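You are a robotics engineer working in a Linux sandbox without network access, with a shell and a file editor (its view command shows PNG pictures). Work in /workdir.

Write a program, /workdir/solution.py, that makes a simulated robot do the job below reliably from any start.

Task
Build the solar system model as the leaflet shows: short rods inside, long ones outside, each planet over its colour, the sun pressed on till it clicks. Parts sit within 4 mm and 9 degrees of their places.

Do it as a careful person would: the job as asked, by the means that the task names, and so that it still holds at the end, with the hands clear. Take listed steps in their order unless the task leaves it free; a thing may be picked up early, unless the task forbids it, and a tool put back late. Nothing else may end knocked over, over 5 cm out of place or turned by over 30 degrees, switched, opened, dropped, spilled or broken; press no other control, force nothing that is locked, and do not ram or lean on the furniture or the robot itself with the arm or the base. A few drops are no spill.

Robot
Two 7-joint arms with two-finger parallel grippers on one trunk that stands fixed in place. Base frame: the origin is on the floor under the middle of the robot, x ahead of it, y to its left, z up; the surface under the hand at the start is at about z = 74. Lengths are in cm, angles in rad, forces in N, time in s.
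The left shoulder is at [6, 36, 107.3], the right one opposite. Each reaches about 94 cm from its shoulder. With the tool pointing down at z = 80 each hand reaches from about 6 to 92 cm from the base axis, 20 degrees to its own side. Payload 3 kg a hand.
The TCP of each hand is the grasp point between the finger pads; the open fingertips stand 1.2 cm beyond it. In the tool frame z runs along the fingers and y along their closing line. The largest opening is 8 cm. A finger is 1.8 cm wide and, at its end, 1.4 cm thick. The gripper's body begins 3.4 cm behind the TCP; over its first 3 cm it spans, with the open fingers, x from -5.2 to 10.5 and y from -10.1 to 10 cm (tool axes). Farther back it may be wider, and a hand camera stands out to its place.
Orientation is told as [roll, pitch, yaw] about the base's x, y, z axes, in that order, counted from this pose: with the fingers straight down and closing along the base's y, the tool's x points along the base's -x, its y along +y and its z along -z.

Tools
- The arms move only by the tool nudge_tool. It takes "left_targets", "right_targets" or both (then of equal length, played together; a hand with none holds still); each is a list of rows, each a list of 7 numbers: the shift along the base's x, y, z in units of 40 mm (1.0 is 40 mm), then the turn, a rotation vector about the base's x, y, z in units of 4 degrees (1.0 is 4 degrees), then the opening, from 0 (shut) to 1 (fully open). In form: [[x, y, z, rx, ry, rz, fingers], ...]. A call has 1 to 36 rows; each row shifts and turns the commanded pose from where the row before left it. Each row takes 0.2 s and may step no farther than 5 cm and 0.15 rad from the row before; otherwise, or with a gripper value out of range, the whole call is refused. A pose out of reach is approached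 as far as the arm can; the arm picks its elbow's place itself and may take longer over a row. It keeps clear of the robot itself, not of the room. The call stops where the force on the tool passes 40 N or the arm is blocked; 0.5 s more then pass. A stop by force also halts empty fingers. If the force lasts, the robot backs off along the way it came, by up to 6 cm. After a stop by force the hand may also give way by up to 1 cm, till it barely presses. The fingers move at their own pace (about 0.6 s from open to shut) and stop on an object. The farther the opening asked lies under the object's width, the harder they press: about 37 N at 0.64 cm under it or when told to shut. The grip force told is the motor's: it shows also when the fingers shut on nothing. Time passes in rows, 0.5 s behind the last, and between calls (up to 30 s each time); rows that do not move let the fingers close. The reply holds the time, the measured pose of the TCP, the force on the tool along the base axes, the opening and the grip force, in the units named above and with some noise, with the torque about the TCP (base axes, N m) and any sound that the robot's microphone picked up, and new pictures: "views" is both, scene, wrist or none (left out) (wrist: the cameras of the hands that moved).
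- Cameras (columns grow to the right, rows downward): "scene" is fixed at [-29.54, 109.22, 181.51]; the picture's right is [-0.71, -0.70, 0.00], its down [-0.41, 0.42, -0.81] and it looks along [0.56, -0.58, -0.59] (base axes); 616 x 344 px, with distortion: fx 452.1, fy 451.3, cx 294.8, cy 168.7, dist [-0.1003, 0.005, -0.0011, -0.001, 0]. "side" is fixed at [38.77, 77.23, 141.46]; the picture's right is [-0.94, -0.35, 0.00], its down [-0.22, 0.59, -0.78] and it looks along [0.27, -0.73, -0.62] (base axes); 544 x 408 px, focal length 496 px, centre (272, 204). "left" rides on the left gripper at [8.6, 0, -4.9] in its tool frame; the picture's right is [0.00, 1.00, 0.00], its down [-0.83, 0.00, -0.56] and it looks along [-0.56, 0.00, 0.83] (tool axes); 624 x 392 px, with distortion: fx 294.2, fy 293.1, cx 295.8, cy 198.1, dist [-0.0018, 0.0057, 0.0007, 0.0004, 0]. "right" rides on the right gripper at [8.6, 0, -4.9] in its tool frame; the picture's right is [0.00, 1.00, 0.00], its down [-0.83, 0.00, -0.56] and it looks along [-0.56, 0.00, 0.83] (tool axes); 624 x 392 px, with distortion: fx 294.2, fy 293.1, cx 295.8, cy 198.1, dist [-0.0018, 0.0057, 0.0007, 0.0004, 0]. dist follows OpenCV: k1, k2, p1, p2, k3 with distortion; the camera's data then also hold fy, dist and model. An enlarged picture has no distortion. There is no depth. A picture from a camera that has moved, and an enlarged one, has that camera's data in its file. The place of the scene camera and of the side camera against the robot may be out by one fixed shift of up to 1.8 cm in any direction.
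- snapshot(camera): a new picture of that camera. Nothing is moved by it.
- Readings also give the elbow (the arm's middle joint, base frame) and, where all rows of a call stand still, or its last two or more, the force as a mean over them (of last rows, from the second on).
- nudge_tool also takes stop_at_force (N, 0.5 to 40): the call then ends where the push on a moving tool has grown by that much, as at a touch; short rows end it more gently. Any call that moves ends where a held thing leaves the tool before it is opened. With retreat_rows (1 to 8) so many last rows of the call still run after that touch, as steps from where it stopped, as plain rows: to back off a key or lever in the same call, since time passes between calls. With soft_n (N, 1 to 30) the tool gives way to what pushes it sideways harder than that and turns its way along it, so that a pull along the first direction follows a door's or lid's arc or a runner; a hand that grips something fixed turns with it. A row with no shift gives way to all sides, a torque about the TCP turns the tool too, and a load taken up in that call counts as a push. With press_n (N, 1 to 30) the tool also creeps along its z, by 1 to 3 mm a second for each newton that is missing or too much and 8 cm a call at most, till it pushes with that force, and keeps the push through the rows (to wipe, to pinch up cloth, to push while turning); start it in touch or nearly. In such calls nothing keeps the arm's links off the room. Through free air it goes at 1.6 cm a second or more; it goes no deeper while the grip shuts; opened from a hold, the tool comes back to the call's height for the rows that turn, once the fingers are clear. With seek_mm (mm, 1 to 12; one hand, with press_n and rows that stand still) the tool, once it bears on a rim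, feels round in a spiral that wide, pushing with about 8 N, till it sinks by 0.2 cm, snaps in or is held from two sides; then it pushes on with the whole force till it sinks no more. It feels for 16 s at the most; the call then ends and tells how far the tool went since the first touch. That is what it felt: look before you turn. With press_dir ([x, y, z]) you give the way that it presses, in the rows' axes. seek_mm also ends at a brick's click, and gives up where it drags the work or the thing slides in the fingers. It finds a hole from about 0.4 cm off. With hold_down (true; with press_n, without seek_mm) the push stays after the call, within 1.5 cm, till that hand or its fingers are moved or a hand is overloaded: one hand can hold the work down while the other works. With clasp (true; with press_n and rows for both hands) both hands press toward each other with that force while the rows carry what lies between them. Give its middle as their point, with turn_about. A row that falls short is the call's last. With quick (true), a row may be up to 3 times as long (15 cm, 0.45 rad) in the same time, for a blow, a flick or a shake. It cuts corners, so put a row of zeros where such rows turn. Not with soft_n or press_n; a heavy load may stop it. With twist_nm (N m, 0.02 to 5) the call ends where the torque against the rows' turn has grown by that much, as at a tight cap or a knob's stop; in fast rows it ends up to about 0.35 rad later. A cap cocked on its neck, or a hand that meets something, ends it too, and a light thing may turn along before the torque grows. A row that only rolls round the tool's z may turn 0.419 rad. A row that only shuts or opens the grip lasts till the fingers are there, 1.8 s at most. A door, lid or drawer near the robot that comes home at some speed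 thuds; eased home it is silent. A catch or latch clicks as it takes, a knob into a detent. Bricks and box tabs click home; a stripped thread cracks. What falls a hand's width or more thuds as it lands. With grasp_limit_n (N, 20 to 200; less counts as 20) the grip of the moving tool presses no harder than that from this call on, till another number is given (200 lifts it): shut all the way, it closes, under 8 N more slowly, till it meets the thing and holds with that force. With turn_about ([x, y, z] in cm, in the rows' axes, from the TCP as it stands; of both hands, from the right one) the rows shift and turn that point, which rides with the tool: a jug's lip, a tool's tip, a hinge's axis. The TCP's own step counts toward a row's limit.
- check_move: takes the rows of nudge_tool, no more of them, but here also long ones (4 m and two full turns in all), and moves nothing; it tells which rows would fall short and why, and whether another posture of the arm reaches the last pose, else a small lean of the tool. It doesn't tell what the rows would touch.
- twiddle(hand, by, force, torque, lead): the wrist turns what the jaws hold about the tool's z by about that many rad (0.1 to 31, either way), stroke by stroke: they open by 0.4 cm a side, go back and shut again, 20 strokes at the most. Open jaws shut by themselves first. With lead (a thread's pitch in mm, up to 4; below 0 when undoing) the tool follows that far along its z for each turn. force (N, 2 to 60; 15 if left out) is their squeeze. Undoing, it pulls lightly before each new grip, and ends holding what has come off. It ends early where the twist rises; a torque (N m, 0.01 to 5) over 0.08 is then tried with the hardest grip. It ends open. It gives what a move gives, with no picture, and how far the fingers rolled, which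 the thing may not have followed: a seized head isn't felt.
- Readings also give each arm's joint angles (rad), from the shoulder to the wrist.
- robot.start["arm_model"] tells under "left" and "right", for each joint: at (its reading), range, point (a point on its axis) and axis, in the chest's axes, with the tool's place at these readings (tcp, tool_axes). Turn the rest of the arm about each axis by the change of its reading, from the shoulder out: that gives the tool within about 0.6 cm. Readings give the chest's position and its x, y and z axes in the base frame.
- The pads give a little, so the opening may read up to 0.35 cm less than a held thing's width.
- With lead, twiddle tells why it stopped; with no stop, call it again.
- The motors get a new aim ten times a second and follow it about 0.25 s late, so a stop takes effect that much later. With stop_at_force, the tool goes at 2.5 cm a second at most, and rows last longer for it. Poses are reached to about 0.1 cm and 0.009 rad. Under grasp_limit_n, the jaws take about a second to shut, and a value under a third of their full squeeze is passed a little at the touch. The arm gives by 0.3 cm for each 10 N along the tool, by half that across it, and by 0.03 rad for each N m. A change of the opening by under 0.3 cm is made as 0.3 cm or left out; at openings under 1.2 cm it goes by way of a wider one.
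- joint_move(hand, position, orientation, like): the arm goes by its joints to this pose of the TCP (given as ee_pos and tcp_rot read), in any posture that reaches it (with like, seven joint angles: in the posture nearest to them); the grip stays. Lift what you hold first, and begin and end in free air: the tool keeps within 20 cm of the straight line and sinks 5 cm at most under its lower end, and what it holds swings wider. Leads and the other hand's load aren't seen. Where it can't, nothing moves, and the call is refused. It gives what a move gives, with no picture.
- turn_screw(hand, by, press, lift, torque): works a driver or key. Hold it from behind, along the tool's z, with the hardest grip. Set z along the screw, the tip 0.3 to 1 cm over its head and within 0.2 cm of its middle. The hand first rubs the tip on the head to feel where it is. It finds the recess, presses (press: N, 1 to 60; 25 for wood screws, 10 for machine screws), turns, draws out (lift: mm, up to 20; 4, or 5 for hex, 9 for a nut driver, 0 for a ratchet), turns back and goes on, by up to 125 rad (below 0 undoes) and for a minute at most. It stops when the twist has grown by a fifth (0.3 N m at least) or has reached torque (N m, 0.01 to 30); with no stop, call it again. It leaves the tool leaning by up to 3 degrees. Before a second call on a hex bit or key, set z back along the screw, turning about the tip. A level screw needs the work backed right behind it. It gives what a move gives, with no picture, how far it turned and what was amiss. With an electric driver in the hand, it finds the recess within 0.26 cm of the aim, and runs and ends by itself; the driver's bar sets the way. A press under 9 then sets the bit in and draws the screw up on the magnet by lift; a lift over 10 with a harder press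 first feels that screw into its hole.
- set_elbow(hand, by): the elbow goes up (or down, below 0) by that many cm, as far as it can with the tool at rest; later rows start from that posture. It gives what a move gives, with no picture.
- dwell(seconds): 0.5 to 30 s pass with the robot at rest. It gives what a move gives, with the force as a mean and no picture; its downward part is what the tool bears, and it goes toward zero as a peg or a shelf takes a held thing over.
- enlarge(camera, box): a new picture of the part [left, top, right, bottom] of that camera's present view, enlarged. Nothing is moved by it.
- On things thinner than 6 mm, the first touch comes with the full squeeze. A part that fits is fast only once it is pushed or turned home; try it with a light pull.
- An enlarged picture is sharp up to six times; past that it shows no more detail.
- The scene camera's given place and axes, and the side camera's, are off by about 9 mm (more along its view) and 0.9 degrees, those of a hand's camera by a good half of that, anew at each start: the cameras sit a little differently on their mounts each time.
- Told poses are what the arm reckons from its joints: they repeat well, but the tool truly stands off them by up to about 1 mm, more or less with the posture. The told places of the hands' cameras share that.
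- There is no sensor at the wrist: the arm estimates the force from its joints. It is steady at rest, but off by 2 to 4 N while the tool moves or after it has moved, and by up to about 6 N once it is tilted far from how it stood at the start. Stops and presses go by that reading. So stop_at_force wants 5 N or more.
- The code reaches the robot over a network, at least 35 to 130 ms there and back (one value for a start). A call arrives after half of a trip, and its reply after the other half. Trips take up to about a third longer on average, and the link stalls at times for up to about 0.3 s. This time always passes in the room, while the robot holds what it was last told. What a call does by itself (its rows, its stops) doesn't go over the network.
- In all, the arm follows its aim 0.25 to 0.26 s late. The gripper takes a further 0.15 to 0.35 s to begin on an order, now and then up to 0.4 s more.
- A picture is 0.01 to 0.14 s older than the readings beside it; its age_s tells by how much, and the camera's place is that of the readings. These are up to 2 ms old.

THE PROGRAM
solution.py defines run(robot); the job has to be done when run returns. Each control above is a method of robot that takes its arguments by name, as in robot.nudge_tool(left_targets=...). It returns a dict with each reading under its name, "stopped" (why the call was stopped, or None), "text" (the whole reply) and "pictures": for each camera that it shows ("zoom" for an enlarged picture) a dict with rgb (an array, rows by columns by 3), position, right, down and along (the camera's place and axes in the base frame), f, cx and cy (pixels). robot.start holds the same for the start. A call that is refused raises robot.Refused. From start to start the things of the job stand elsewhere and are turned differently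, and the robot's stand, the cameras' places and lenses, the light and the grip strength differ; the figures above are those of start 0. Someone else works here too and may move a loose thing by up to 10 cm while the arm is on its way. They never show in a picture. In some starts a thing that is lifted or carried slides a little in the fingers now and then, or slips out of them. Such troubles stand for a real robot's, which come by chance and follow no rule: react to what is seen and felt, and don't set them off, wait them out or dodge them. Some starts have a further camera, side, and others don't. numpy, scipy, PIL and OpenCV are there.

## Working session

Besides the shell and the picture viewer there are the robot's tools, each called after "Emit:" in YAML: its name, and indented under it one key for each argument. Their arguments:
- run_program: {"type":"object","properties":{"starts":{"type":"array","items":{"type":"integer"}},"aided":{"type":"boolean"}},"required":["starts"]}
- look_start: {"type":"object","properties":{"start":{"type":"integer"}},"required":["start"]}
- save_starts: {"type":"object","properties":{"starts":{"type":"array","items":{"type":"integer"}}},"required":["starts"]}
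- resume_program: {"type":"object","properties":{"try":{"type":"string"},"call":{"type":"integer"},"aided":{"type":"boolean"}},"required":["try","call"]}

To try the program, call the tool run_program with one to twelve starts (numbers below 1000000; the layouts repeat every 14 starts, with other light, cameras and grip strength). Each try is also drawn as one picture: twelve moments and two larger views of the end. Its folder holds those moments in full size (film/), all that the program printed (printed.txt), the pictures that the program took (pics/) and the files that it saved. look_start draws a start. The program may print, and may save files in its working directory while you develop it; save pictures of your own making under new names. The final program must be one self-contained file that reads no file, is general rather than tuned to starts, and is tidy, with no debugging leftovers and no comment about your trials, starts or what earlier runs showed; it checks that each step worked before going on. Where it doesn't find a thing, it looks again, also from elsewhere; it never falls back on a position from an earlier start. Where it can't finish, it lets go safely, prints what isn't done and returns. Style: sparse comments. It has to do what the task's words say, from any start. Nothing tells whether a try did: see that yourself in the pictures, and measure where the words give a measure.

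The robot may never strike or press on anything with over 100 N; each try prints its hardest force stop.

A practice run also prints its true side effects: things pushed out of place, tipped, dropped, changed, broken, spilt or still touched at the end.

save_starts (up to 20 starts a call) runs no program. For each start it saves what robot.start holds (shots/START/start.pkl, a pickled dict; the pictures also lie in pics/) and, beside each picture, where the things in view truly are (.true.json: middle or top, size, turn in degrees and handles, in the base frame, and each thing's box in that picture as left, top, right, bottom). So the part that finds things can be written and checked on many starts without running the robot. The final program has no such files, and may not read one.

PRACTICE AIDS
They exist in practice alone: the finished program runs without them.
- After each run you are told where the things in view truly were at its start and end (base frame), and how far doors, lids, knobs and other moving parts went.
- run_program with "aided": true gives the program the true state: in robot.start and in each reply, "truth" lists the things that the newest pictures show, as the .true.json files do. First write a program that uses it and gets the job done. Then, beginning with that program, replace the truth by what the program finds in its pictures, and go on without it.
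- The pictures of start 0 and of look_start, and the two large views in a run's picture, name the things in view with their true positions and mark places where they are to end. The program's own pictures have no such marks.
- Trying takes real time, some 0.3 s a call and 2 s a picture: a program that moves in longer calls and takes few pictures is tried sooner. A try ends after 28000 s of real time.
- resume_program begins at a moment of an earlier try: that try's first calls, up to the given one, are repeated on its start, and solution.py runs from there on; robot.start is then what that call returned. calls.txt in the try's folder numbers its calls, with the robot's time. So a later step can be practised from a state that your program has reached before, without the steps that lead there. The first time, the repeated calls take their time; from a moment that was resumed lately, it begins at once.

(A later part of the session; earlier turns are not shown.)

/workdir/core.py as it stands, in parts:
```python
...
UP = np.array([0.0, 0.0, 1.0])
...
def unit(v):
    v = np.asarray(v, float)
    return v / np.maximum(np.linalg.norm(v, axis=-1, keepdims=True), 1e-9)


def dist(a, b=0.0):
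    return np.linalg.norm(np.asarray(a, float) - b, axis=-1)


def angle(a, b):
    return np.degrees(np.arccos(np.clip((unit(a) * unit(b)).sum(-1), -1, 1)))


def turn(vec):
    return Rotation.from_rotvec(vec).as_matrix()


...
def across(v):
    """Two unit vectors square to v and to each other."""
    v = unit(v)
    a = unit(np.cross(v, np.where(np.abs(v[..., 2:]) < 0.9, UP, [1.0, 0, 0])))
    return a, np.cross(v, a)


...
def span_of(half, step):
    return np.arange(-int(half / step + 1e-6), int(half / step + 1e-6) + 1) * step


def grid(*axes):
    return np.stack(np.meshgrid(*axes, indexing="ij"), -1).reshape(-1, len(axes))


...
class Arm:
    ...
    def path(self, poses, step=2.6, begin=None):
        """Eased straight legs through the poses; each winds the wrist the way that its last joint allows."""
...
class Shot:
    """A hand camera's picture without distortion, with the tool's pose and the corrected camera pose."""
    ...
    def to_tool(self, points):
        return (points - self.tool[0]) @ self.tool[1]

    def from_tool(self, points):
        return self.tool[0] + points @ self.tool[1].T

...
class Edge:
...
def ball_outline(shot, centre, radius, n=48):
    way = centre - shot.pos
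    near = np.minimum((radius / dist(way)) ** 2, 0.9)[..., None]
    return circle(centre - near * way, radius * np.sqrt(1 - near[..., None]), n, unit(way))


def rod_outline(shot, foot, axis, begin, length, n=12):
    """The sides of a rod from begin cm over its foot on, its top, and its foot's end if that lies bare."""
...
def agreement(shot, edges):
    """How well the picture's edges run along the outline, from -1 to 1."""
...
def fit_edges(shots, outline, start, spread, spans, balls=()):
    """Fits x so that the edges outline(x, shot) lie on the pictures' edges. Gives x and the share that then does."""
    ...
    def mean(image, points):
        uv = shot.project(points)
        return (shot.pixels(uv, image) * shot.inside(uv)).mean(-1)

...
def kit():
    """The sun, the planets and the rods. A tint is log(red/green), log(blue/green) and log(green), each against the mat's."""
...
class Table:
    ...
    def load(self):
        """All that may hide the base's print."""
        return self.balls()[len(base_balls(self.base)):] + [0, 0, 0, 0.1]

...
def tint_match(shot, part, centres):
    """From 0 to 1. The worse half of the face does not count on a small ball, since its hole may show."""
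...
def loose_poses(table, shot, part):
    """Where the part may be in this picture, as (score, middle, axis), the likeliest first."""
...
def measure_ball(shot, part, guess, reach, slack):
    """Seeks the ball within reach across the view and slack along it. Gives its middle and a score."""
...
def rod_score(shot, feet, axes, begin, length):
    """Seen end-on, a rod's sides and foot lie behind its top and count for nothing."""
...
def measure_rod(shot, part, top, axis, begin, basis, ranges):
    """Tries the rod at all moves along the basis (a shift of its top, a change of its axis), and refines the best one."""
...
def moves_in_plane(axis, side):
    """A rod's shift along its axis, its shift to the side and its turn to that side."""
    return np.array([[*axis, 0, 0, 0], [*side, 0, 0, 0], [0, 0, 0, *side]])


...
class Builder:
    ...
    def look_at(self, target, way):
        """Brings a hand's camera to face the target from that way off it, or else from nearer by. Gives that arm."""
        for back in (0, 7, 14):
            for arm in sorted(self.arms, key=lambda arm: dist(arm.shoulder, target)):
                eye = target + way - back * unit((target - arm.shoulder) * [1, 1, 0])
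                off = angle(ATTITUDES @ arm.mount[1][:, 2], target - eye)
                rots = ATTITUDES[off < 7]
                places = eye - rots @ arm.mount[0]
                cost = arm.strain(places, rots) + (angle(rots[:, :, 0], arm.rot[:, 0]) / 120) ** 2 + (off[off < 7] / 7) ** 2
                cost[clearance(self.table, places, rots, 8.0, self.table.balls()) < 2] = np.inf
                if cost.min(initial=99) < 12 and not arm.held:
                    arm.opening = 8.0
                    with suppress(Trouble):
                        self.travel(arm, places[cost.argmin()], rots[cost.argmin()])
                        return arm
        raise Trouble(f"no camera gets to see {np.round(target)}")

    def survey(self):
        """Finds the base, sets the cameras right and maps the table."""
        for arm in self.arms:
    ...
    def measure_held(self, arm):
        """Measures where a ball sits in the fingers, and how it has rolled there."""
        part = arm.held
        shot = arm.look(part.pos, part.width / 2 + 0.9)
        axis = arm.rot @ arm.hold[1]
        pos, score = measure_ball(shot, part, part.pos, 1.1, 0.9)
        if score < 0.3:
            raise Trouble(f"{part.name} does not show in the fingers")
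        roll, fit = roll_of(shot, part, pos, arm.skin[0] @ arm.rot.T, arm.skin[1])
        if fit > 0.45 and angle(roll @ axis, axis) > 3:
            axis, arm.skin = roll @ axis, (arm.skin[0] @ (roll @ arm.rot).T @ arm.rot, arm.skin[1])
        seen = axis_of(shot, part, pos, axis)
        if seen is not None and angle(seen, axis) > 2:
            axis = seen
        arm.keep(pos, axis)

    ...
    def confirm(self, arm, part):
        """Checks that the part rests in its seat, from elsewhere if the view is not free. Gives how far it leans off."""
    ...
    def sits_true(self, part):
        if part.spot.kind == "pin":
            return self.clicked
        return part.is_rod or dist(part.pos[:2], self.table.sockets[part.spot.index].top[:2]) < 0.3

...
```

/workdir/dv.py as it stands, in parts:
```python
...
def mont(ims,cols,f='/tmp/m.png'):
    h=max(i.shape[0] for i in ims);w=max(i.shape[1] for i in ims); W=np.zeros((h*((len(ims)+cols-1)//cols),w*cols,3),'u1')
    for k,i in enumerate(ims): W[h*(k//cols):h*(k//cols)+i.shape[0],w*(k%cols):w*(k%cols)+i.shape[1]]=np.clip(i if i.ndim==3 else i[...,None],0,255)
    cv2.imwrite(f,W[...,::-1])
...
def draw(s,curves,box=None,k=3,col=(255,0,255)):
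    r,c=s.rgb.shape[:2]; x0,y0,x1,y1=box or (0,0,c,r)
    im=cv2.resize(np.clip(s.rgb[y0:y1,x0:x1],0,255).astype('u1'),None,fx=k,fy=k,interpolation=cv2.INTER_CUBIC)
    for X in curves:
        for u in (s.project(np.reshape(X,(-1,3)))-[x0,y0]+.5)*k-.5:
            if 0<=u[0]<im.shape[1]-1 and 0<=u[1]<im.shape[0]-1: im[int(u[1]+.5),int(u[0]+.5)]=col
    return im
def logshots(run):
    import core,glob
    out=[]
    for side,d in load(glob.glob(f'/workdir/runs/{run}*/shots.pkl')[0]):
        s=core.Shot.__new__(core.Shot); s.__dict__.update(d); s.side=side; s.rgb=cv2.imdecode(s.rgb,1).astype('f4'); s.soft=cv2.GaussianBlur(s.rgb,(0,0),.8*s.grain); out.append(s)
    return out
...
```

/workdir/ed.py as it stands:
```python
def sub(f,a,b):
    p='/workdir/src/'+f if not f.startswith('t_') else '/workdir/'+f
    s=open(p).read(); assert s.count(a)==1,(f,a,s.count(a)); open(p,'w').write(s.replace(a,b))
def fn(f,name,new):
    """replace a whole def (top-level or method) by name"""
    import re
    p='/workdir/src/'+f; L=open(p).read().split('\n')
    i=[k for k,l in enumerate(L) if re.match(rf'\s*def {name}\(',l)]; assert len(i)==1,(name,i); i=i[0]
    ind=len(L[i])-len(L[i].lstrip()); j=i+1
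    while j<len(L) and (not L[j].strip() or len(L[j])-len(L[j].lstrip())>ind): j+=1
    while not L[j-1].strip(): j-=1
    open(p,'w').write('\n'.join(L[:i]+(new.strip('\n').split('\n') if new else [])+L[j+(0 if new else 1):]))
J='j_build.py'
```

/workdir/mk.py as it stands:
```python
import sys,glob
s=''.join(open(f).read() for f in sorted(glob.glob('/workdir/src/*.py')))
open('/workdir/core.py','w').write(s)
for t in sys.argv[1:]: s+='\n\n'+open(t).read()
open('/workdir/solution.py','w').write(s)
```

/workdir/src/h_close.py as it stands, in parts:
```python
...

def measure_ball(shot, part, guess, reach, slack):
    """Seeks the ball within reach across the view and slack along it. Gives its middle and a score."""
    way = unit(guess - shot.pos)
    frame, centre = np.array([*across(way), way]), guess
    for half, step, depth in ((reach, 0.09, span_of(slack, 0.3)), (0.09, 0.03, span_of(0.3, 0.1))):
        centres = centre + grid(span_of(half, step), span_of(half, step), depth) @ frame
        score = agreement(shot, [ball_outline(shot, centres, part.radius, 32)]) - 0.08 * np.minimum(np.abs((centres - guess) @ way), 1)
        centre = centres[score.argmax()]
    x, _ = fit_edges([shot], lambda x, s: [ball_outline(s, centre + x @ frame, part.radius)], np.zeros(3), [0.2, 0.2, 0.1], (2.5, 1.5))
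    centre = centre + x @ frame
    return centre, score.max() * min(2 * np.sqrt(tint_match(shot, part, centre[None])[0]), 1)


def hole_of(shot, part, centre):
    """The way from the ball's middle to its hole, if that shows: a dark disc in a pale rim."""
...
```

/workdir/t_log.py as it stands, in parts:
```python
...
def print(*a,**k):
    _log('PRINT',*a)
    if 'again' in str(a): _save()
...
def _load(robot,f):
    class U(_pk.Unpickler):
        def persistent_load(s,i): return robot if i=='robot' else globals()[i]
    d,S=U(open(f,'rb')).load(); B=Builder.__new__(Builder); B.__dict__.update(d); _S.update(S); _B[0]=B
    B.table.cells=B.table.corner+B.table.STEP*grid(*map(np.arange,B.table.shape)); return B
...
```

View /tmp/m.png

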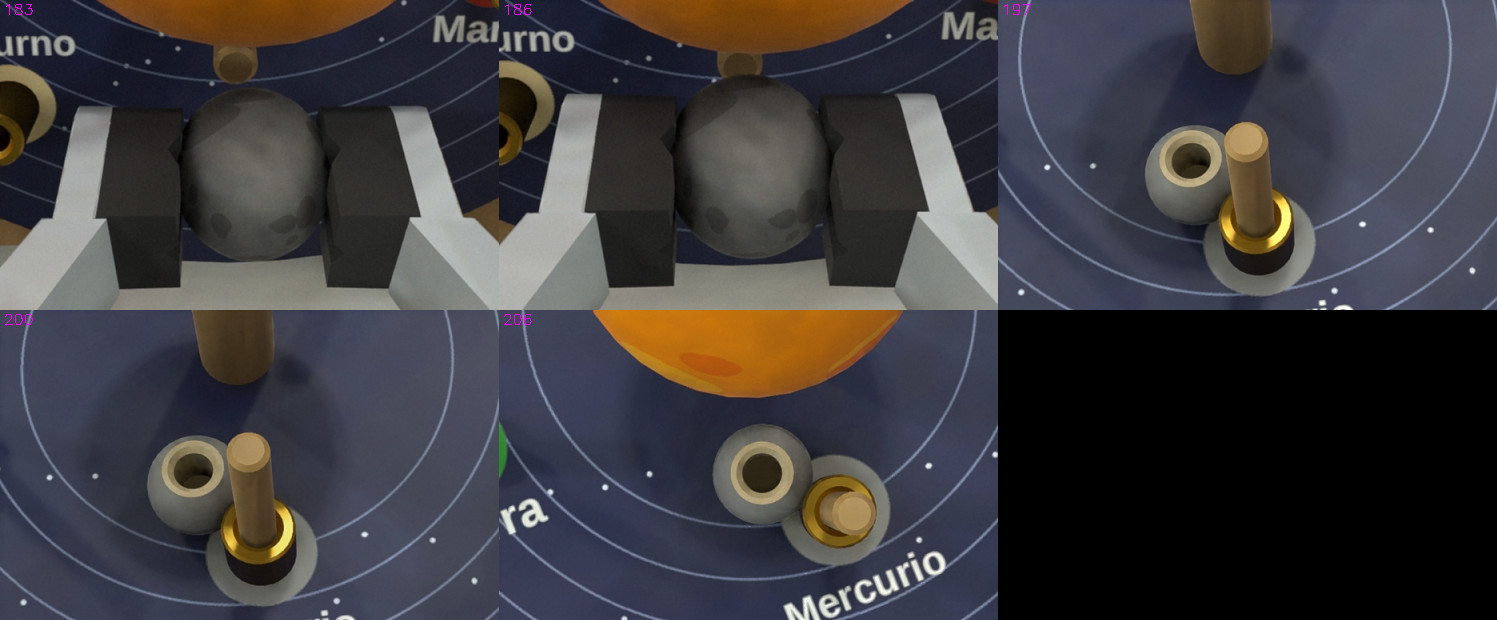

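```bash
cd /workdir
cat > /tmp/held.py <<'E'
import sys,re,glob,pickle; sys.path.insert(0,'/workdir')
from dv import *
import core
def arr(s): return np.array(eval(s))
out=[]
for run in sorted(glob.glob('/workdir/runs/02[2347]_*/log.txt')):
    name=run.split('/')[3]; S={s.n:s for s in logshots(name)}; hold=None
    for l in open(run):
        m=re.match(r'\[(\d+)s #(\d+)\] *(.*)',l)
        if not m: continue
        n,t=int(m[2]),m[3]; L=re.findall(r'\[[^\]]*\]',t)
        if t.startswith(('took','held')): hold=(arr(L[0]),arr(L[1])); first=t.startswith('took')
        mm=re.match(r'TRUTH (.*) held (\[.*\]) tilt (\d+)',t)
        if mm and 'rod' not in mm[1] and n in S and S[n].grain>1.05:
            s=S[n]; g=s.from_tool(hold[0]); d=dict(s.__dict__); d['soft']=None; d['rgb']=d['rgb'].astype('u1')
            out.append((name,n,mm[1],d,g,g+arr(mm[2]),first,s.tool[1]@hold[1]))
pickle.dump(out,open('/tmp/held.pkl','wb')); print(len(out))
E
python3 /tmp/held.py
cat > /tmp/held2.py <<'E'
import sys,pickle,collections; sys.path.insert(0,'/workdir')
from dv import *
import core
from core import *
K={p.name:p for p in kit()}
R=collections.defaultdict(list)
for name,n,nm,d,g,t,first,ax in pickle.load(open('/tmp/held.pkl','rb')):
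    if not first: continue
    s=Shot.__new__(Shot); s.__dict__.update(d); s.rgb=s.rgb.astype('f4'); s.soft=cv2.GaussianBlur(s.rgb,(0,0),.8*s.grain); s.slopes=None
    way=unit(g-s.pos); up=unit(np.cross(s.tool[1][:,1],way)); F=np.array([up,s.tool[1][:,1],way])
    a,sc=measure_ball(s,K[nm],g,1.1,0.9)
    R[nm].append(np.r_[F@(t-g),F@(a-t),sc,s.to_tool(t)])
for k,v in R.items():
    v=np.array(v); print(k,len(v)); print('  mean',v.mean(0).round(2)); print('  std ',v.std(0).round(2)); print('  max ',np.abs(v).max(0).round(2))
E
python3 /tmp/held2.py
```

```text
89
Mercury 11
  mean [-0.08  0.03 -0.19  0.01 -0.02  0.33  0.76 -0.03  0.03  0.55]
  std  [0.05 0.06 0.12 0.06 0.06 0.35 0.06 0.09 0.06 0.1 ]
  max  [0.18 0.16 0.52 0.09 0.16 0.94 0.89 0.19 0.16 0.66]
Venus 11
  mean [-0.11 -0.01 -0.08  0.07  0.02  0.1   0.89 -0.02 -0.01  0.24]
  std  [0.06 0.04 0.05 0.06 0.05 0.28 0.03 0.06 0.04 0.09]
  max  [0.2  0.07 0.19 0.18 0.13 0.97 0.94 0.13 0.07 0.36]
Earth 9
  mean [-0.07 -0.   -0.1   0.05  0.01  0.11  0.89  0.04 -0.    0.22]
  std  [0.04 0.04 0.06 0.03 0.06 0.11 0.03 0.06 0.04 0.07]
  max  [0.12 0.1  0.21 0.09 0.12 0.33 0.94 0.13 0.1  0.31]
Mars 13
  mean [-0.08 -0.   -0.07  0.05  0.01 -0.02  0.86 -0.04 -0.    0.42]
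  std  [0.11 0.05 0.26 0.05 0.05 0.08 0.05 0.13 0.05 0.26]
  max  [0.27 0.09 0.73 0.15 0.1  0.19 0.93 0.32 0.09 1.11]
Jupiter 9
  mean [-0.05 -0.   -0.13  0.02  0.01 -0.07  0.87  0.09 -0.    0.22]
  std  [0.08 0.04 0.13 0.07 0.04 0.05 0.09 0.13 0.04 0.08]
  max  [0.18 0.06 0.48 0.17 0.07 0.18 0.94 0.43 0.06 0.35]
Saturn 9
  mean [-0.06  0.03 -0.12 -0.04 -0.05  0.15  0.76  0.28  0.03 -0.27]
  std  [0.07 0.05 0.11 0.07 0.08 0.16 0.07 0.07 0.05 0.11]
  max  [0.17 0.11 0.42 0.19 0.22 0.53 0.86 0.43 0.11 0.55]
Uranus 7
  mean [-0.07 -0.05 -0.08  0.05  0.05  0.03  0.96  0.05 -0.05  0.24]
  std  [0.07 0.01 0.03 0.06 0.01 0.02 0.01 0.07 0.01 0.07]
  max  [0.19 0.06 0.11 0.15 0.08 0.08 0.98 0.16 0.06 0.34]
```

```bash
cd /workdir && cat > /tmp/heldrod.py <<'E'
import sys,re,glob,pickle; sys.path.insert(0,'/workdir')
from dv import *
import core
def arr(s): return np.array(eval(s))
out=[]
for run in sorted(glob.glob('/workdir/runs/02[2347]_*/log.txt')):
    name=run.split('/')[3]; S={s.n:s for s in logshots(name)}; hold=None
    for l in open(run):
        m=re.match(r'\[(\d+)s #(\d+)\] *(.*)',l)
        if not m: continue
        n,t=int(m[2]),m[3]; L=re.findall(r'\[[^\]]*\]',t)
        if t.startswith(('took','held')): hold=(arr(L[0]),arr(L[1])); first=t.startswith('took')
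        mm=re.match(r'TRUTH (.*) held (\[.*\]) tilt (\d+)',t)
        if mm and 'rod' in mm[1] and n in S:
            s=S[n]; g=s.from_tool(hold[0]); d=dict(s.__dict__); d['soft']=None; d['rgb']=d['rgb'].astype('u1')
            out.append((name,n,mm[1],d,g,g+arr(mm[2]),first,s.tool[1]@hold[1]))
pickle.dump(out,open('/tmp/heldrod.pkl','wb')); print(len(out))
ims=[]
for o in out[::max(1,len(out)//12)][:12]:
    s=core.Shot.__new__(core.Shot); s.__dict__.update(o[3]); L=5.5 if 'short' in o[2] else 9
    im=draw(s,[e.points for e in core.rod_outline(s,o[4]-L/2*o[7],o[7],0,L)],k=1); ims.append(cv2.resize(im,(468,294)))
    print(o[:3],round(s.grain,2),round(np.degrees(np.arctan2(s.tool[1][2,0],-s.tool[1][2,2]))),(o[5]-o[4]).round(2))
mont(ims,4)
E
python3 /tmp/heldrod.py
```

```text
71
('022_start0', 96, 'a short rod') 1.31 45 [-0.09 -0.12  0.1 ]
('022_start0', 325, 'a long rod') 1.2 25 [-0.05 -0.09  0.1 ]
('022_start7', 149, 'a short rod') 1.35 20 [-0.01  0.04  0.06]
('022_start7', 415, 'a long rod') 1.19 20 [-0.03 -0.06  0.06]
('024_start15', 306, 'a long rod') 1.22 20 [-0.09  0.04  0.11]
('024_start16', 117, 'a short rod') 1.32 25 [-0.08 -0.03 -0.08]
('024_start16', 343, 'a long rod') 1.17 20 [-0.08  0.05  0.03]
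('024_start18', 98, 'a short rod') 1.38 -10 [ 0.02 -0.04  0.07]
('024_start18', 350, 'a long rod') 1.23 20 [-0.05  0.01  0.04]
('024_start19', 145, 'a short rod') 1.33 20 [0.02 0.04 0.07]
('024_start19', 365, 'a long rod') 1.17 20 [0.03 0.   0.08]
('024_start22', 318, 'a long rod') 1.17 35 [-0.05  0.09  0.02]
```

View /tmp/m.png

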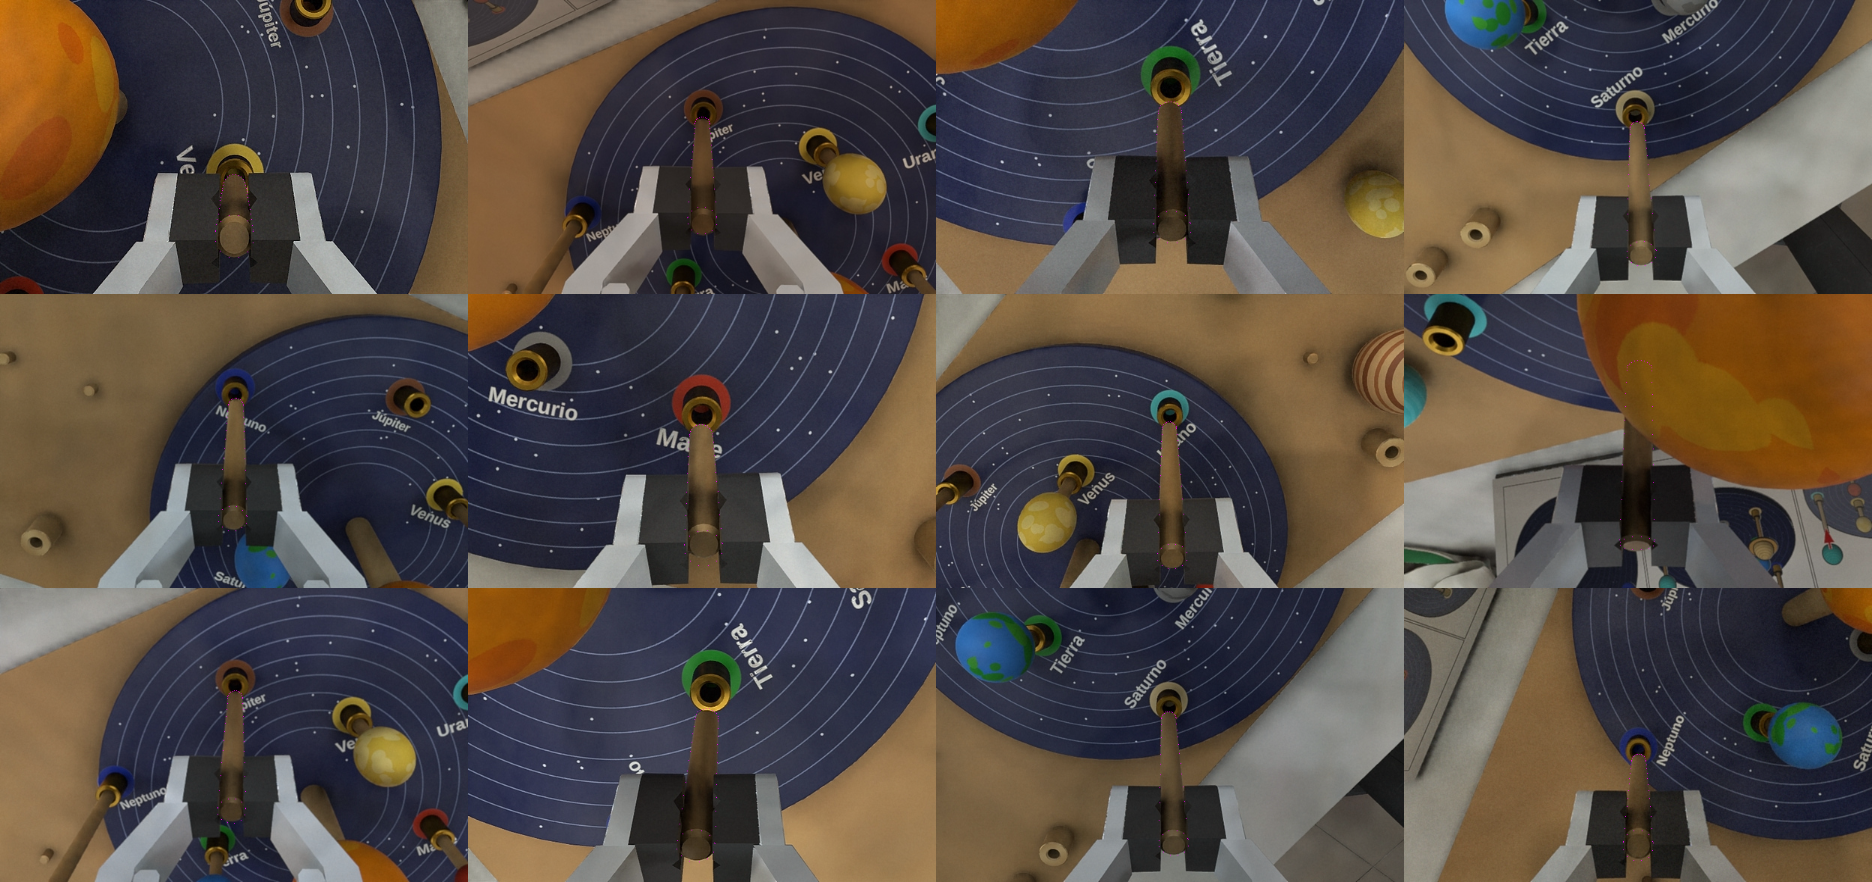

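```bash
cd /workdir && cat > /tmp/hr2.py <<'E'
import sys,pickle,collections,time; sys.path.insert(0,'/workdir')
from dv import *
from core import *
K={p.name:p for p in kit()}
def check(s,p,pos,axis):
    side=np.cross(s.tool[1][:,1],axis)
    moves=grid(span_of(0.9,0.06)-0.3,span_of(0.3,0.1),span_of(0.06,0.06),span_of(0.24,0.012))
    axes=unit(axis+moves[:,3:]*side); mids=pos+p.grip*(axis-axes)+moves[:,:1]*axis+moves[:,1:2]*side+moves[:,2:3]*s.tool[1][:,1]
    feet=mids-p.drop*axes; sc=rod_score(s,feet,axes,0,2*p.drop)
    off=np.maximum(dist(feet,pos-p.drop*axis),dist(mids+p.drop*axes,pos+p.drop*axis))
    return sc[off<.22].max(),sc.max(),off[sc.argmax()]
R=collections.defaultdict(list); t0=time.time()
for name,n,nm,d,g,t,first,ax in pickle.load(open('/tmp/heldrod.pkl','rb')):
    s=Shot.__new__(Shot); s.__dict__.update(d); s.rgb=s.rgb.astype('f4'); s.soft=cv2.GaussianBlur(s.rgb,(0,0),.8*s.grain); s.slopes=None
    p=K[nm]; y=s.tool[1][:,1]
    R['same'].append(check(s,p,g,ax))
    R['slide .5'].append(check(s,p,g+.5*ax,ax))
    for a in (-.1,.1):
        a2=turn(a*y)@ax; R[f'turn {a}'].append(check(s,p,g+p.grip*(ax-a2),a2))
print((time.time()-t0)/284)
for k,v in R.items():
    v=np.array(v); print(k,'near',np.percentile(v[:,0],[0,10,50,90,100]).round(2),'gain',np.percentile(v[:,1]-v[:,0],[0,10,25,50,75,90,100]).round(2))
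E
python3 /tmp/hr2.py
```

```text
0.2000211779500397
same near [0.3  0.39 0.68 0.75 0.82] gain [0.   0.02 0.03 0.06 0.09 0.16 0.32]
slide .5 near [0.09 0.3  0.52 0.6  0.68] gain [0.06 0.15 0.18 0.21 0.24 0.29 0.43]
turn -0.1 near [0.27 0.39 0.51 0.58 0.65] gain [0.05 0.14 0.17 0.22 0.25 0.3  0.4 ]
turn 0.1 near [0.28 0.34 0.61 0.71 0.79] gain [0.   0.03 0.08 0.11 0.17 0.31 0.43]
```

```bash
cd /workdir && cat > /tmp/hr2.py <<'E'
import sys,pickle,collections,time; sys.path.insert(0,'/workdir')
from dv import *
from core import *
K={p.name:p for p in kit()}
def check(s,p,pos,axis):
    y=s.tool[1][:,1]; side=np.cross(y,axis)
    moves=grid(span_of(0.6,0.1)-0.4,span_of(0.1,0.1),span_of(0.06,0.06),span_of(0.5,0.012))
    axes=unit(axis+moves[:,3:]*side); mids=pos+p.grip*(axis-axes)+moves[:,:1]*axis+moves[:,1:2]*side+moves[:,2:3]*y
    feet=mids-p.drop*axes; sc=rod_score(s,feet,axes,0,2*p.drop)
    off=dist(feet,pos-p.drop*axis)
    return sc[off<.45].max(),sc[off>.8].max()
R=collections.defaultdict(list); t0=time.time()
for name,n,nm,d,g,t,first,ax in pickle.load(open('/tmp/heldrod.pkl','rb')):
    s=Shot.__new__(Shot); s.__dict__.update(d); s.rgb=s.rgb.astype('f4'); s.soft=cv2.GaussianBlur(s.rgb,(0,0),.8*s.grain); s.slopes=None
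    p=K[nm]; y=s.tool[1][:,1]
    R['same'].append(check(s,p,g,ax))
    for a in (-1.2,1.2,-2,2):
        a2=turn(a/(p.drop+p.grip)*y)@ax; R[f'turn {a}'].append(check(s,p,g+p.grip*(ax-a2),a2))
print((time.time()-t0)/355)
for k,v in R.items():
    v=np.array(v); print(k,'near',np.percentile(v[:,0],[0,10,50,90,100]).round(2),'gain',np.percentile(v[:,1]-v[:,0],[0,10,25,50,75,90,95,100]).round(2))
E
python3 /tmp/hr2.py
```

```text
0.06385650433285135
same near [0.29 0.4  0.68 0.76 0.81] gain [-0.17 -0.13 -0.11 -0.05  0.01  0.17  0.19  0.21]
turn -1.2 near [0.27 0.39 0.48 0.57 0.68] gain [-0.15  0.12  0.16  0.21  0.26  0.31  0.33  0.41]
turn 1.2 near [0.2  0.3  0.58 0.66 0.72] gain [-0.14  0.02  0.05  0.09  0.13  0.22  0.3   0.38]
turn -2 near [0.27 0.34 0.43 0.51 0.58] gain [-0.04  0.13  0.23  0.28  0.35  0.4   0.43  0.48]
turn 2 near [0.18 0.27 0.43 0.5  0.57] gain [-0.02  0.11  0.17  0.24  0.3   0.34  0.39  0.53]
```

```bash
cd /workdir && cat > /tmp/e1.py <<'E'
import sys; sys.path.insert(0,'/workdir')
from ed import *
fn('h_close.py','measure_ball','''
def measure_ball(shot, part, guess, reach, slack):
    """Seeks the ball within reach across the view and slack along it. Gives its middle and a score."""
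    way = unit(guess - shot.pos)
    frame, centre = np.array([*across(way), way]), guess
    for half, step, depth in ((reach, 0.09, span_of(slack, 0.3)), (0.09, 0.03, span_of(min(slack, 0.3), 0.1))):
        centres = centre + grid(span_of(half, step), span_of(half, step), depth) @ frame
        score = agreement(shot, [ball_outline(shot, centres, part.radius, 32)]) - 0.08 * np.minimum(np.abs((centres - guess) @ way), 1)
        centre = centres[score.argmax()]
    frame = frame[:3 if slack else 2]
    x, _ = fit_edges([shot], lambda x, s: [ball_outline(s, centre + x @ frame, part.radius)], np.zeros(len(frame)), 0.15, (2.5, 1.5))
    centre = centre + x @ frame
    return centre, score.max() * min(2 * np.sqrt(tint_match(shot, part, centre[None])[0]), 1)
''')
sub(J,'''        pos, score = measure_ball(shot, part, part.pos, 1.1, 0.9)
        if score < 0.3:
''','''        pos, score = measure_ball(shot, part, part.pos, 1.1, 0)
        way = unit(pos - shot.pos)
        down = way * way[2] - UP
        if (pos - part.pos) @ unit(down) > 0.25:
            # The picture tells little of the depth, but a ball slides downward.
            slid = min((pos - part.pos) @ down / (down @ down), 1.2)
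            pos, score = max((pos, score), measure_ball(shot, part, part.pos - slid * UP, 0.7, 0), key=lambda found: found[1])
        if score < 0.3:
''')
sub(J,'''                with suppress(Trouble):
                    self.confirm(arm, part)
                if part.spot is not goal or not self.sits_true(part):
                    self.done.remove(goal)
''','''                with suppress(Trouble):
                    self.confirm(arm, part)
                    if not self.sits_true(part):
                        self.confirm(None, part)
                if part.spot is not goal or not self.sits_true(part):
                    self.done.remove(goal)
''')
E
python3 /tmp/e1.py && python3 mk.py t_log.py && sed -i 's/g,1.1,0.9)/g,1.1,0)/' /tmp/held2.py && python3 /tmp/held2.py | grep -v mean; python3 dv.py 027_start30 191,506,519,529,536,511 3 .7
```

```text
Mercury 11
  std  [0.05 0.06 0.12 0.05 0.06 0.12 0.06 0.09 0.06 0.1 ]
  max  [0.18 0.16 0.52 0.09 0.17 0.52 0.89 0.19 0.16 0.66]
Venus 11
  std  [0.06 0.04 0.05 0.05 0.04 0.05 0.04 0.06 0.04 0.09]
  max  [0.2  0.07 0.19 0.16 0.07 0.19 0.94 0.13 0.07 0.36]
Earth 9
  std  [0.04 0.04 0.06 0.04 0.05 0.06 0.03 0.06 0.04 0.07]
  max  [0.12 0.1  0.21 0.12 0.12 0.21 0.94 0.13 0.1  0.31]
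Mars 13
  std  [0.11 0.05 0.26 0.07 0.05 0.26 0.1  0.13 0.05 0.26]
  max  [0.27 0.09 0.73 0.15 0.09 0.73 0.93 0.32 0.09 1.11]
Jupiter 9
  std  [0.08 0.04 0.13 0.07 0.04 0.13 0.11 0.13 0.04 0.08]
  max  [0.18 0.06 0.48 0.23 0.08 0.48 0.94 0.43 0.06 0.35]
Saturn 9
  std  [0.07 0.05 0.11 0.08 0.06 0.11 0.06 0.07 0.05 0.11]
  max  [0.17 0.11 0.42 0.21 0.11 0.42 0.86 0.43 0.11 0.55]
Uranus 7
  std  [0.07 0.01 0.03 0.06 0.02 0.03 0.01 0.07 0.01 0.07]
  max  [0.19 0.06 0.11 0.15 0.08 0.11 0.98 0.16 0.06 0.34]
```

View /tmp/m.png

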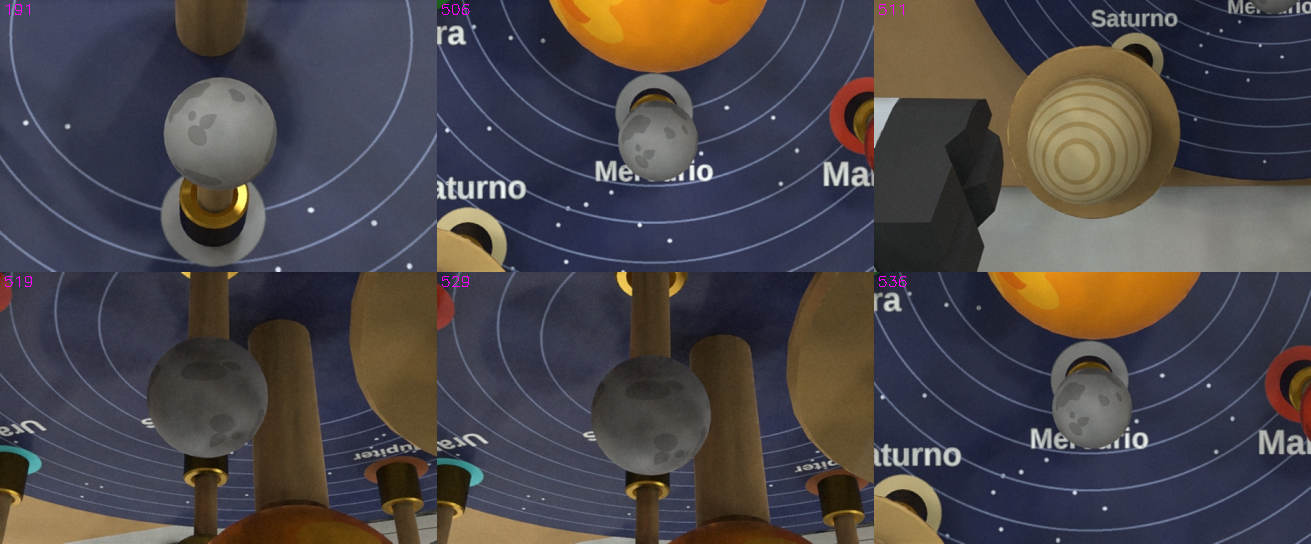

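```bash
cd /workdir && cat > /tmp/held3.py <<'E'
import sys,pickle,collections; sys.path.insert(0,'/workdir')
from dv import *
from core import *
K={p.name:p for p in kit()}
for name,n,nm,d,g,t,first,ax in pickle.load(open('/tmp/held.pkl','rb')):
    s=Shot.__new__(Shot); s.__dict__.update(d); s.rgb=s.rgb.astype('f4'); s.soft=cv2.GaussianBlur(s.rgb,(0,0),.8*s.grain); s.slopes=None
    way=unit(g-s.pos)
    if abs((t-g)@way)>.28:
        a,sc=measure_ball(s,K[nm],g,1.1,0); b,sb=measure_ball(s,K[nm],g,1.1,0.9)
        print(name,n,nm,first,round(angle(ax,UP)),'guess',s.to_tool(g).round(2),'true',s.to_tool(t).round(2),'lock',s.to_tool(a).round(2),round(sc,2),'free',s.to_tool(b).round(2),round(sb,2))
E
python3 /tmp/held3.py
```

```text
022_start0 181 Mercury True 0 guess [-0.15 -0.    0.75] true [0.19 0.16 0.33] lock [-0.27 -0.    0.58] 0.79 free [0.08 0.   0.39] 0.83
022_start0 185 Mercury False 12 guess [-0.24  0.01  0.58] true [0.11 0.06 0.35] lock [-0.24 -0.01  0.58] 0.87 free [-0.14  0.01  0.51] 0.88
022_start7 302 Mars True 0 guess [0.14 0.   0.49] true [-0.32  0.01  1.11] lock [ 0.23 -0.04  0.63] 0.54 free [-0.3   0.03  1.09] 0.8
022_start7 310 Mars False 0 guess [-0.03  0.01  0.75] true [-0.31  0.09  1.06] lock [0.01 0.01 0.81] 0.64 free [-0.26  0.02  1.06] 0.82
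024_start16 412 Saturn False 0 guess [-0.08  0.04 -0.14] true [ 0.28 -0.   -0.31] lock [-0.07  0.09 -0.12] 0.72 free [-0.21  0.14 -0.03] 0.73
024_start16 430 Saturn True 0 guess [ 0.13  0.   -0.22] true [ 0.43  0.04 -0.55] lock [ 0.03 -0.06 -0.42] 0.64 free [ 0.1  -0.07 -0.46] 0.64
024_start17 377 Mars False 0 guess [-0.38 -0.04  0.53] true [-0.03  0.01  0.23] lock [-0.42 -0.04  0.46] 0.76 free [-0.03  0.01  0.29] 0.86
024_start17 398 Mars False 0 guess [-0.16 -0.01  0.26] true [ 0.02 -0.03 -0.08] lock [-0.21 -0.06  0.17] 0.84 free [ 0.06 -0.01 -0.02] 0.87
024_start17 404 Mars False 0 guess [-0.19 -0.07  0.13] true [ 0.05  0.02 -0.11] lock [-0.22 -0.03  0.08] 0.82 free [ 0.05 -0.01 -0.01] 0.87
024_start18 278 Mars True 0 guess [-0.07  0.    0.39] true [ 0.22 -0.02 -0.04] lock [-0.1  -0.06  0.34] 0.77 free [ 0.37 -0.01 -0.04] 0.86
024_start19 413 Jupiter True 1 guess [-0.01 -0.    0.32] true [ 0.43 -0.    0.14] lock [ 0.06 -0.02  0.44] 0.64 free [ 0.42 -0.02  0.07] 0.71
027_start30 396 Saturn False 1 guess [-0.26 -0.01 -0.27] true [ 0.3   0.01 -0.32] lock [-0.21  0.   -0.17] 0.71 free [-0.    0.06 -0.19] 0.72
027_start5 186 Mercury False 0 guess [-0.79  0.04  1.04] true [-0.    0.03  0.58] lock [-0.79  0.06  1.04] 0.81 free [-0.81  0.06  1.05] 0.81
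```

```bash
cd /workdir && cat > /tmp/held3.py <<'E'
import sys,pickle,collections; sys.path.insert(0,'/workdir')
from dv import *
from core import *
K={p.name:p for p in kit()}
for name,n,nm,d,g,t,first,ax in pickle.load(open('/tmp/held.pkl','rb')):
    s=Shot.__new__(Shot); s.__dict__.update(d); s.rgb=s.rgb.astype('f4'); s.soft=cv2.GaussianBlur(s.rgb,(0,0),.8*s.grain); s.slopes=None
    way=unit(g-s.pos)
    a,sc=measure_ball(s,K[nm],g,1.1,0); b,sb=measure_ball(s,K[nm],g,1.1,0.9)
    ea,eb=(a-t)@way,(b-t)@way
    if max(abs(ea),abs(eb))>.25:
        f=lambda c: fit_edges([s],lambda x,s:[ball_outline(s,c+x*way,K[nm].radius)],[0.],1e-4,(1.5,))[1]
        ag=lambda c: agreement(s,[ball_outline(s,c,K[nm].radius,96)])
        print(name,n,nm,f'lock {ea:.2f} free {eb:.2f} | score {sc:.2f} {sb:.2f} | share {f(a):.2f} {f(b):.2f} | ag {ag(a):.2f} {ag(b):.2f}')
E
python3 /tmp/held3.py
```

```text
022_start0 181 Mercury lock 0.52 free 0.13 | score 0.79 0.83 | share 0.42 0.76 | ag 0.71 0.75
022_start0 185 Mercury lock 0.42 free 0.30 | score 0.87 0.88 | share 0.34 0.44 | ag 0.74 0.83
022_start0 204 Mercury lock 0.25 free 0.51 | score 0.76 0.79 | share 0.49 0.40 | ag 0.70 0.75
022_start7 302 Mars lock -0.73 free -0.03 | score 0.54 0.80 | share 0.16 0.78 | ag 0.48 0.85
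022_start7 310 Mars lock -0.41 free -0.05 | score 0.64 0.82 | share 0.32 0.81 | ag 0.52 0.81
024_start15 195 Mercury lock 0.21 free 0.70 | score 0.77 0.72 | share 0.41 0.35 | ag 0.69 0.67
024_start16 409 Saturn lock 0.07 free 0.30 | score 0.70 0.71 | share 0.41 0.35 | ag 0.67 0.65
024_start16 412 Saturn lock 0.40 free 0.57 | score 0.72 0.73 | share 0.46 0.42 | ag 0.71 0.72
024_start16 430 Saturn lock 0.42 free 0.34 | score 0.64 0.64 | share 0.27 0.22 | ag 0.52 0.52
024_start17 314 Venus lock 0.12 free 0.95 | score 0.82 0.84 | share 0.72 0.40 | ag 0.81 0.82
024_start17 377 Mars lock 0.45 free 0.03 | score 0.76 0.86 | share 0.33 0.88 | ag 0.70 0.84
024_start17 398 Mars lock 0.32 free -0.01 | score 0.84 0.87 | share 0.34 0.65 | ag 0.78 0.80
024_start17 404 Mars lock 0.33 free 0.05 | score 0.82 0.87 | share 0.32 0.77 | ag 0.77 0.82
024_start18 278 Mars lock 0.48 free -0.12 | score 0.77 0.86 | share 0.17 0.74 | ag 0.70 0.94
024_start18 446 Saturn lock 0.09 free 0.53 | score 0.73 0.72 | share 0.44 0.45 | ag 0.69 0.70
024_start19 201 Mercury lock 0.20 free 0.91 | score 0.74 0.70 | share 0.48 0.23 | ag 0.70 0.68
024_start19 413 Jupiter lock 0.48 free -0.03 | score 0.64 0.71 | share 0.29 0.57 | ag 0.50 0.73
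024_start22 269 Earth lock 0.16 free 0.33 | score 0.87 0.87 | share 0.34 0.46 | ag 0.84 0.86
027_start30 396 Saturn lock 0.52 free 0.33 | score 0.71 0.72 | share 0.37 0.35 | ag 0.67 0.73
027_start5 183 Mercury lock 0.22 free 0.90 | score 0.66 0.66 | share 0.42 0.41 | ag 0.63 0.71
027_start5 186 Mercury lock 0.91 free 0.93 | score 0.81 0.81 | share 0.24 0.24 | ag 0.77 0.77
```

```bash
cd /workdir && cat > /tmp/e1.py <<'E'
import sys; sys.path.insert(0,'/workdir')
from ed import *
fn('h_close.py','measure_ball','''
def measure_ball(shot, part, guess, reach, slack, normal=UP):
    """Seeks the ball within reach of the guess: in the plane with that normal or, if that fits clearly better,
    up to slack nearer or farther. Gives its middle and a score."""
    way = unit(guess - shot.pos)
    normal = np.copysign(1, normal @ way) * normal + 0.15 * way
    level = [a - way * (a @ normal) / (way @ normal) for a in across(way)]

    def seek(frame):
        centre = guess
        for half, step, depth in ((reach, 0.09, span_of(slack, 0.3)), (0.09, 0.03, span_of(0.3, 0.1))):
            centres = centre + grid(*[span_of(half, step), span_of(half, step), depth][:len(frame)]) @ frame
            score = agreement(shot, [ball_outline(shot, centres, part.radius, 32)])
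            centre = centres[(score - 0.08 * np.minimum(np.abs((centres - guess) @ way), 1)).argmax()]
        x, share = fit_edges([shot], lambda x, s: [ball_outline(s, centre + x @ frame, part.radius)],
                             np.zeros(len(frame)), 0.15, (2.5, 1.5))
        return share - 0.15 * len(frame), centre + x @ frame, score.max()

    _, centre, score = max(seek(np.array(level)), seek(np.array(level + [way])), key=lambda found: found[0])
    return centre, score * min(2 * np.sqrt(tint_match(shot, part, centre[None])[0]), 1)
''')
sub(J,'''        pos, score = measure_ball(shot, part, part.pos, 1.1, 0)
        way = unit(pos - shot.pos)
        down = way * way[2] - UP
        if (pos - part.pos) @ unit(down) > 0.25:
            # The picture tells little of the depth, but a ball slides downward.
            slid = min((pos - part.pos) @ down / (down @ down), 1.2)
            pos, score = max((pos, score), measure_ball(shot, part, part.pos - slid * UP, 0.7, 0), key=lambda found: found[1])
''','''        pos, score = measure_ball(shot, part, part.pos, 1.0, 0.9, unit((part.pos - shot.pos) * [1, 1, 0]) + 0.2 * unit(part.pos - shot.pos))
''')
E
python3 /tmp/e1.py && python3 mk.py t_log.py && cat > /tmp/held3.py <<'E'
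import sys,pickle,collections,time; sys.path.insert(0,'/workdir')
from dv import *
from core import *
K={p.name:p for p in kit()}; E=[]; t0=time.time()
for name,n,nm,d,g,t,first,ax in pickle.load(open('/tmp/held.pkl','rb')):
    s=Shot.__new__(Shot); s.__dict__.update(d); s.rgb=s.rgb.astype('f4'); s.soft=cv2.GaussianBlur(s.rgb,(0,0),.8*s.grain); s.slopes=None
    t=t-(K[nm].radius-K[nm].drop)/2*ax*0
    e=[]
    for g2 in (g,g+.5*UP):
        a,sc=measure_ball(s,K[nm],g2,1.0,0.9,unit((g2-s.pos)*[1,1,0])+.2*unit(g2-s.pos)); e.append(dist((a-t)[:2]))
    E.append(e+[dist((g-t)[:2])])
    if max(e)>.25: print(name,n,nm,np.round(E[-1],2),round(sc,2))
print(np.percentile(E,[50,90,100],0).round(2),(time.time()-t0)/178)
E
python3 /tmp/held3.py
```

```text
022_start0 185 Mercury [0.26 0.21 0.25] 0.87
022_start7 302 Mars [0.02 0.27 0.31] 0.47
024_start16 412 Saturn [0.29 0.27 0.29] 0.66
024_start16 430 Saturn [0.28 0.16 0.21] 0.58
024_start19 413 Jupiter [0.01 0.4  0.46] 0.62
027_start30 396 Saturn [0.43 0.34 0.49] 0.75
027_start5 186 Mercury [0.58 0.49 0.58] 0.79
[[0.07 0.08 0.07]
 [0.14 0.15 0.21]
 [0.58 0.49 0.58]] 0.05739690480607279
```

```bash
cd /workdir && cat > /tmp/a.py <<'E'
import sys,time; sys.path.insert(0,'/workdir')
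from dv import *
import solution as S, core
from core import *
ims=[]
for run in ('026_start17','026_start24'):
    B=S._load(None,f'/workdir/runs/{run}/state50.pkl'); T=B.table
    for s in [s for s in logshots(run) if s.n in ((67,85,104) if '17' in run else (102,119))]:
        cur=[]
        for p in (T.parts[9],T.parts[13]):
            t=time.time(); r=core.loose_poses(T,s,p); o=[]
            for sc,pos,ax in r:
                if ax[2]: o.append((round(float(sc),2),pos[:2].round(1).tolist(),'up')); continue
                basis=moves_in_plane(ax,unit(np.cross(UP,ax)))
                q,a,s2=measure_rod(s,p,pos+p.drop*ax,ax,0,basis,[span_of(1.0,.1),span_of(.18,.06),span_of(.036,.012)])
                E=rod_outline(s,q-p.drop*a,a,0,2*p.drop); cur+=[e.points for e in E]
                o.append((round(float(sc),2),pos[:2].round(1).tolist(),[round(float(agreement(s,[e])),2) for e in E]))
            print(s.n,p.name,f'{time.time()-t:.1f}s',o)
        ims.append(draw(s,cur,k=1))
mont(ims,3)
E
python3 /tmp/a.py
```

```text
67 a short rod 1.6s [(0.81, [76.0, -10.4], [0.94, 0.46, 0.56]), (0.78, [63.0, -0.8], [0.91, -0.44, -0.46])]
67 a long rod 1.3s [(0.73, [62.8, 0.6], [0.84, -0.19, -0.46]), (0.67, [64.8, -6.0], [0.77, -0.25, -0.32])]
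85 a short rod 1.3s [(0.81, [65.4, -6.4], [0.92, -0.28, -0.76]), (0.78, [62.8, -0.2], [0.92, -0.19, -0.18])]
85 a long rod 1.1s [(0.75, [65.4, -6.6], [0.8, 0.06, -0.41]), (0.73, [63.2, 0.2], [0.88, 0.25, -0.3])]
104 a short rod 1.1s [(0.77, [67.0, 11.0], [0.84, 0.03, -0.8]), (0.76, [63.6, 4.4], [0.82, -0.51, -0.28])]
104 a long rod 0.9s [(0.72, [67.2, 11.2], [0.68, -0.06, 0.24]), (0.71, [63.8, 4.8], [0.84, -0.72, -0.11])]
102 a short rod 1.0s [(0.78, [62.7, 11.1], [0.93, -0.24, -0.37]), (0.77, [67.3, 21.3], [0.89, -0.4, -0.57])]
102 a long rod 0.9s [(0.74, [62.9, 11.3], [0.77, -0.27, -0.18]), (0.73, [64.5, 5.1], [0.9, -0.17, 0.0])]
119 a short rod 1.2s [(0.84, [84.9, 33.7], [0.85, 0.29, -0.53]), (0.77, [76.5, 26.1], [0.9, -0.81, 0.05])]
119 a long rod 1.0s [(0.72, [85.5, 32.3], [0.85, 0.41, 0.36]), (0.69, [76.5, 26.1], [0.83, -0.55, 0.13]), (0.3, [82.5, 35.1], 'up')]
```

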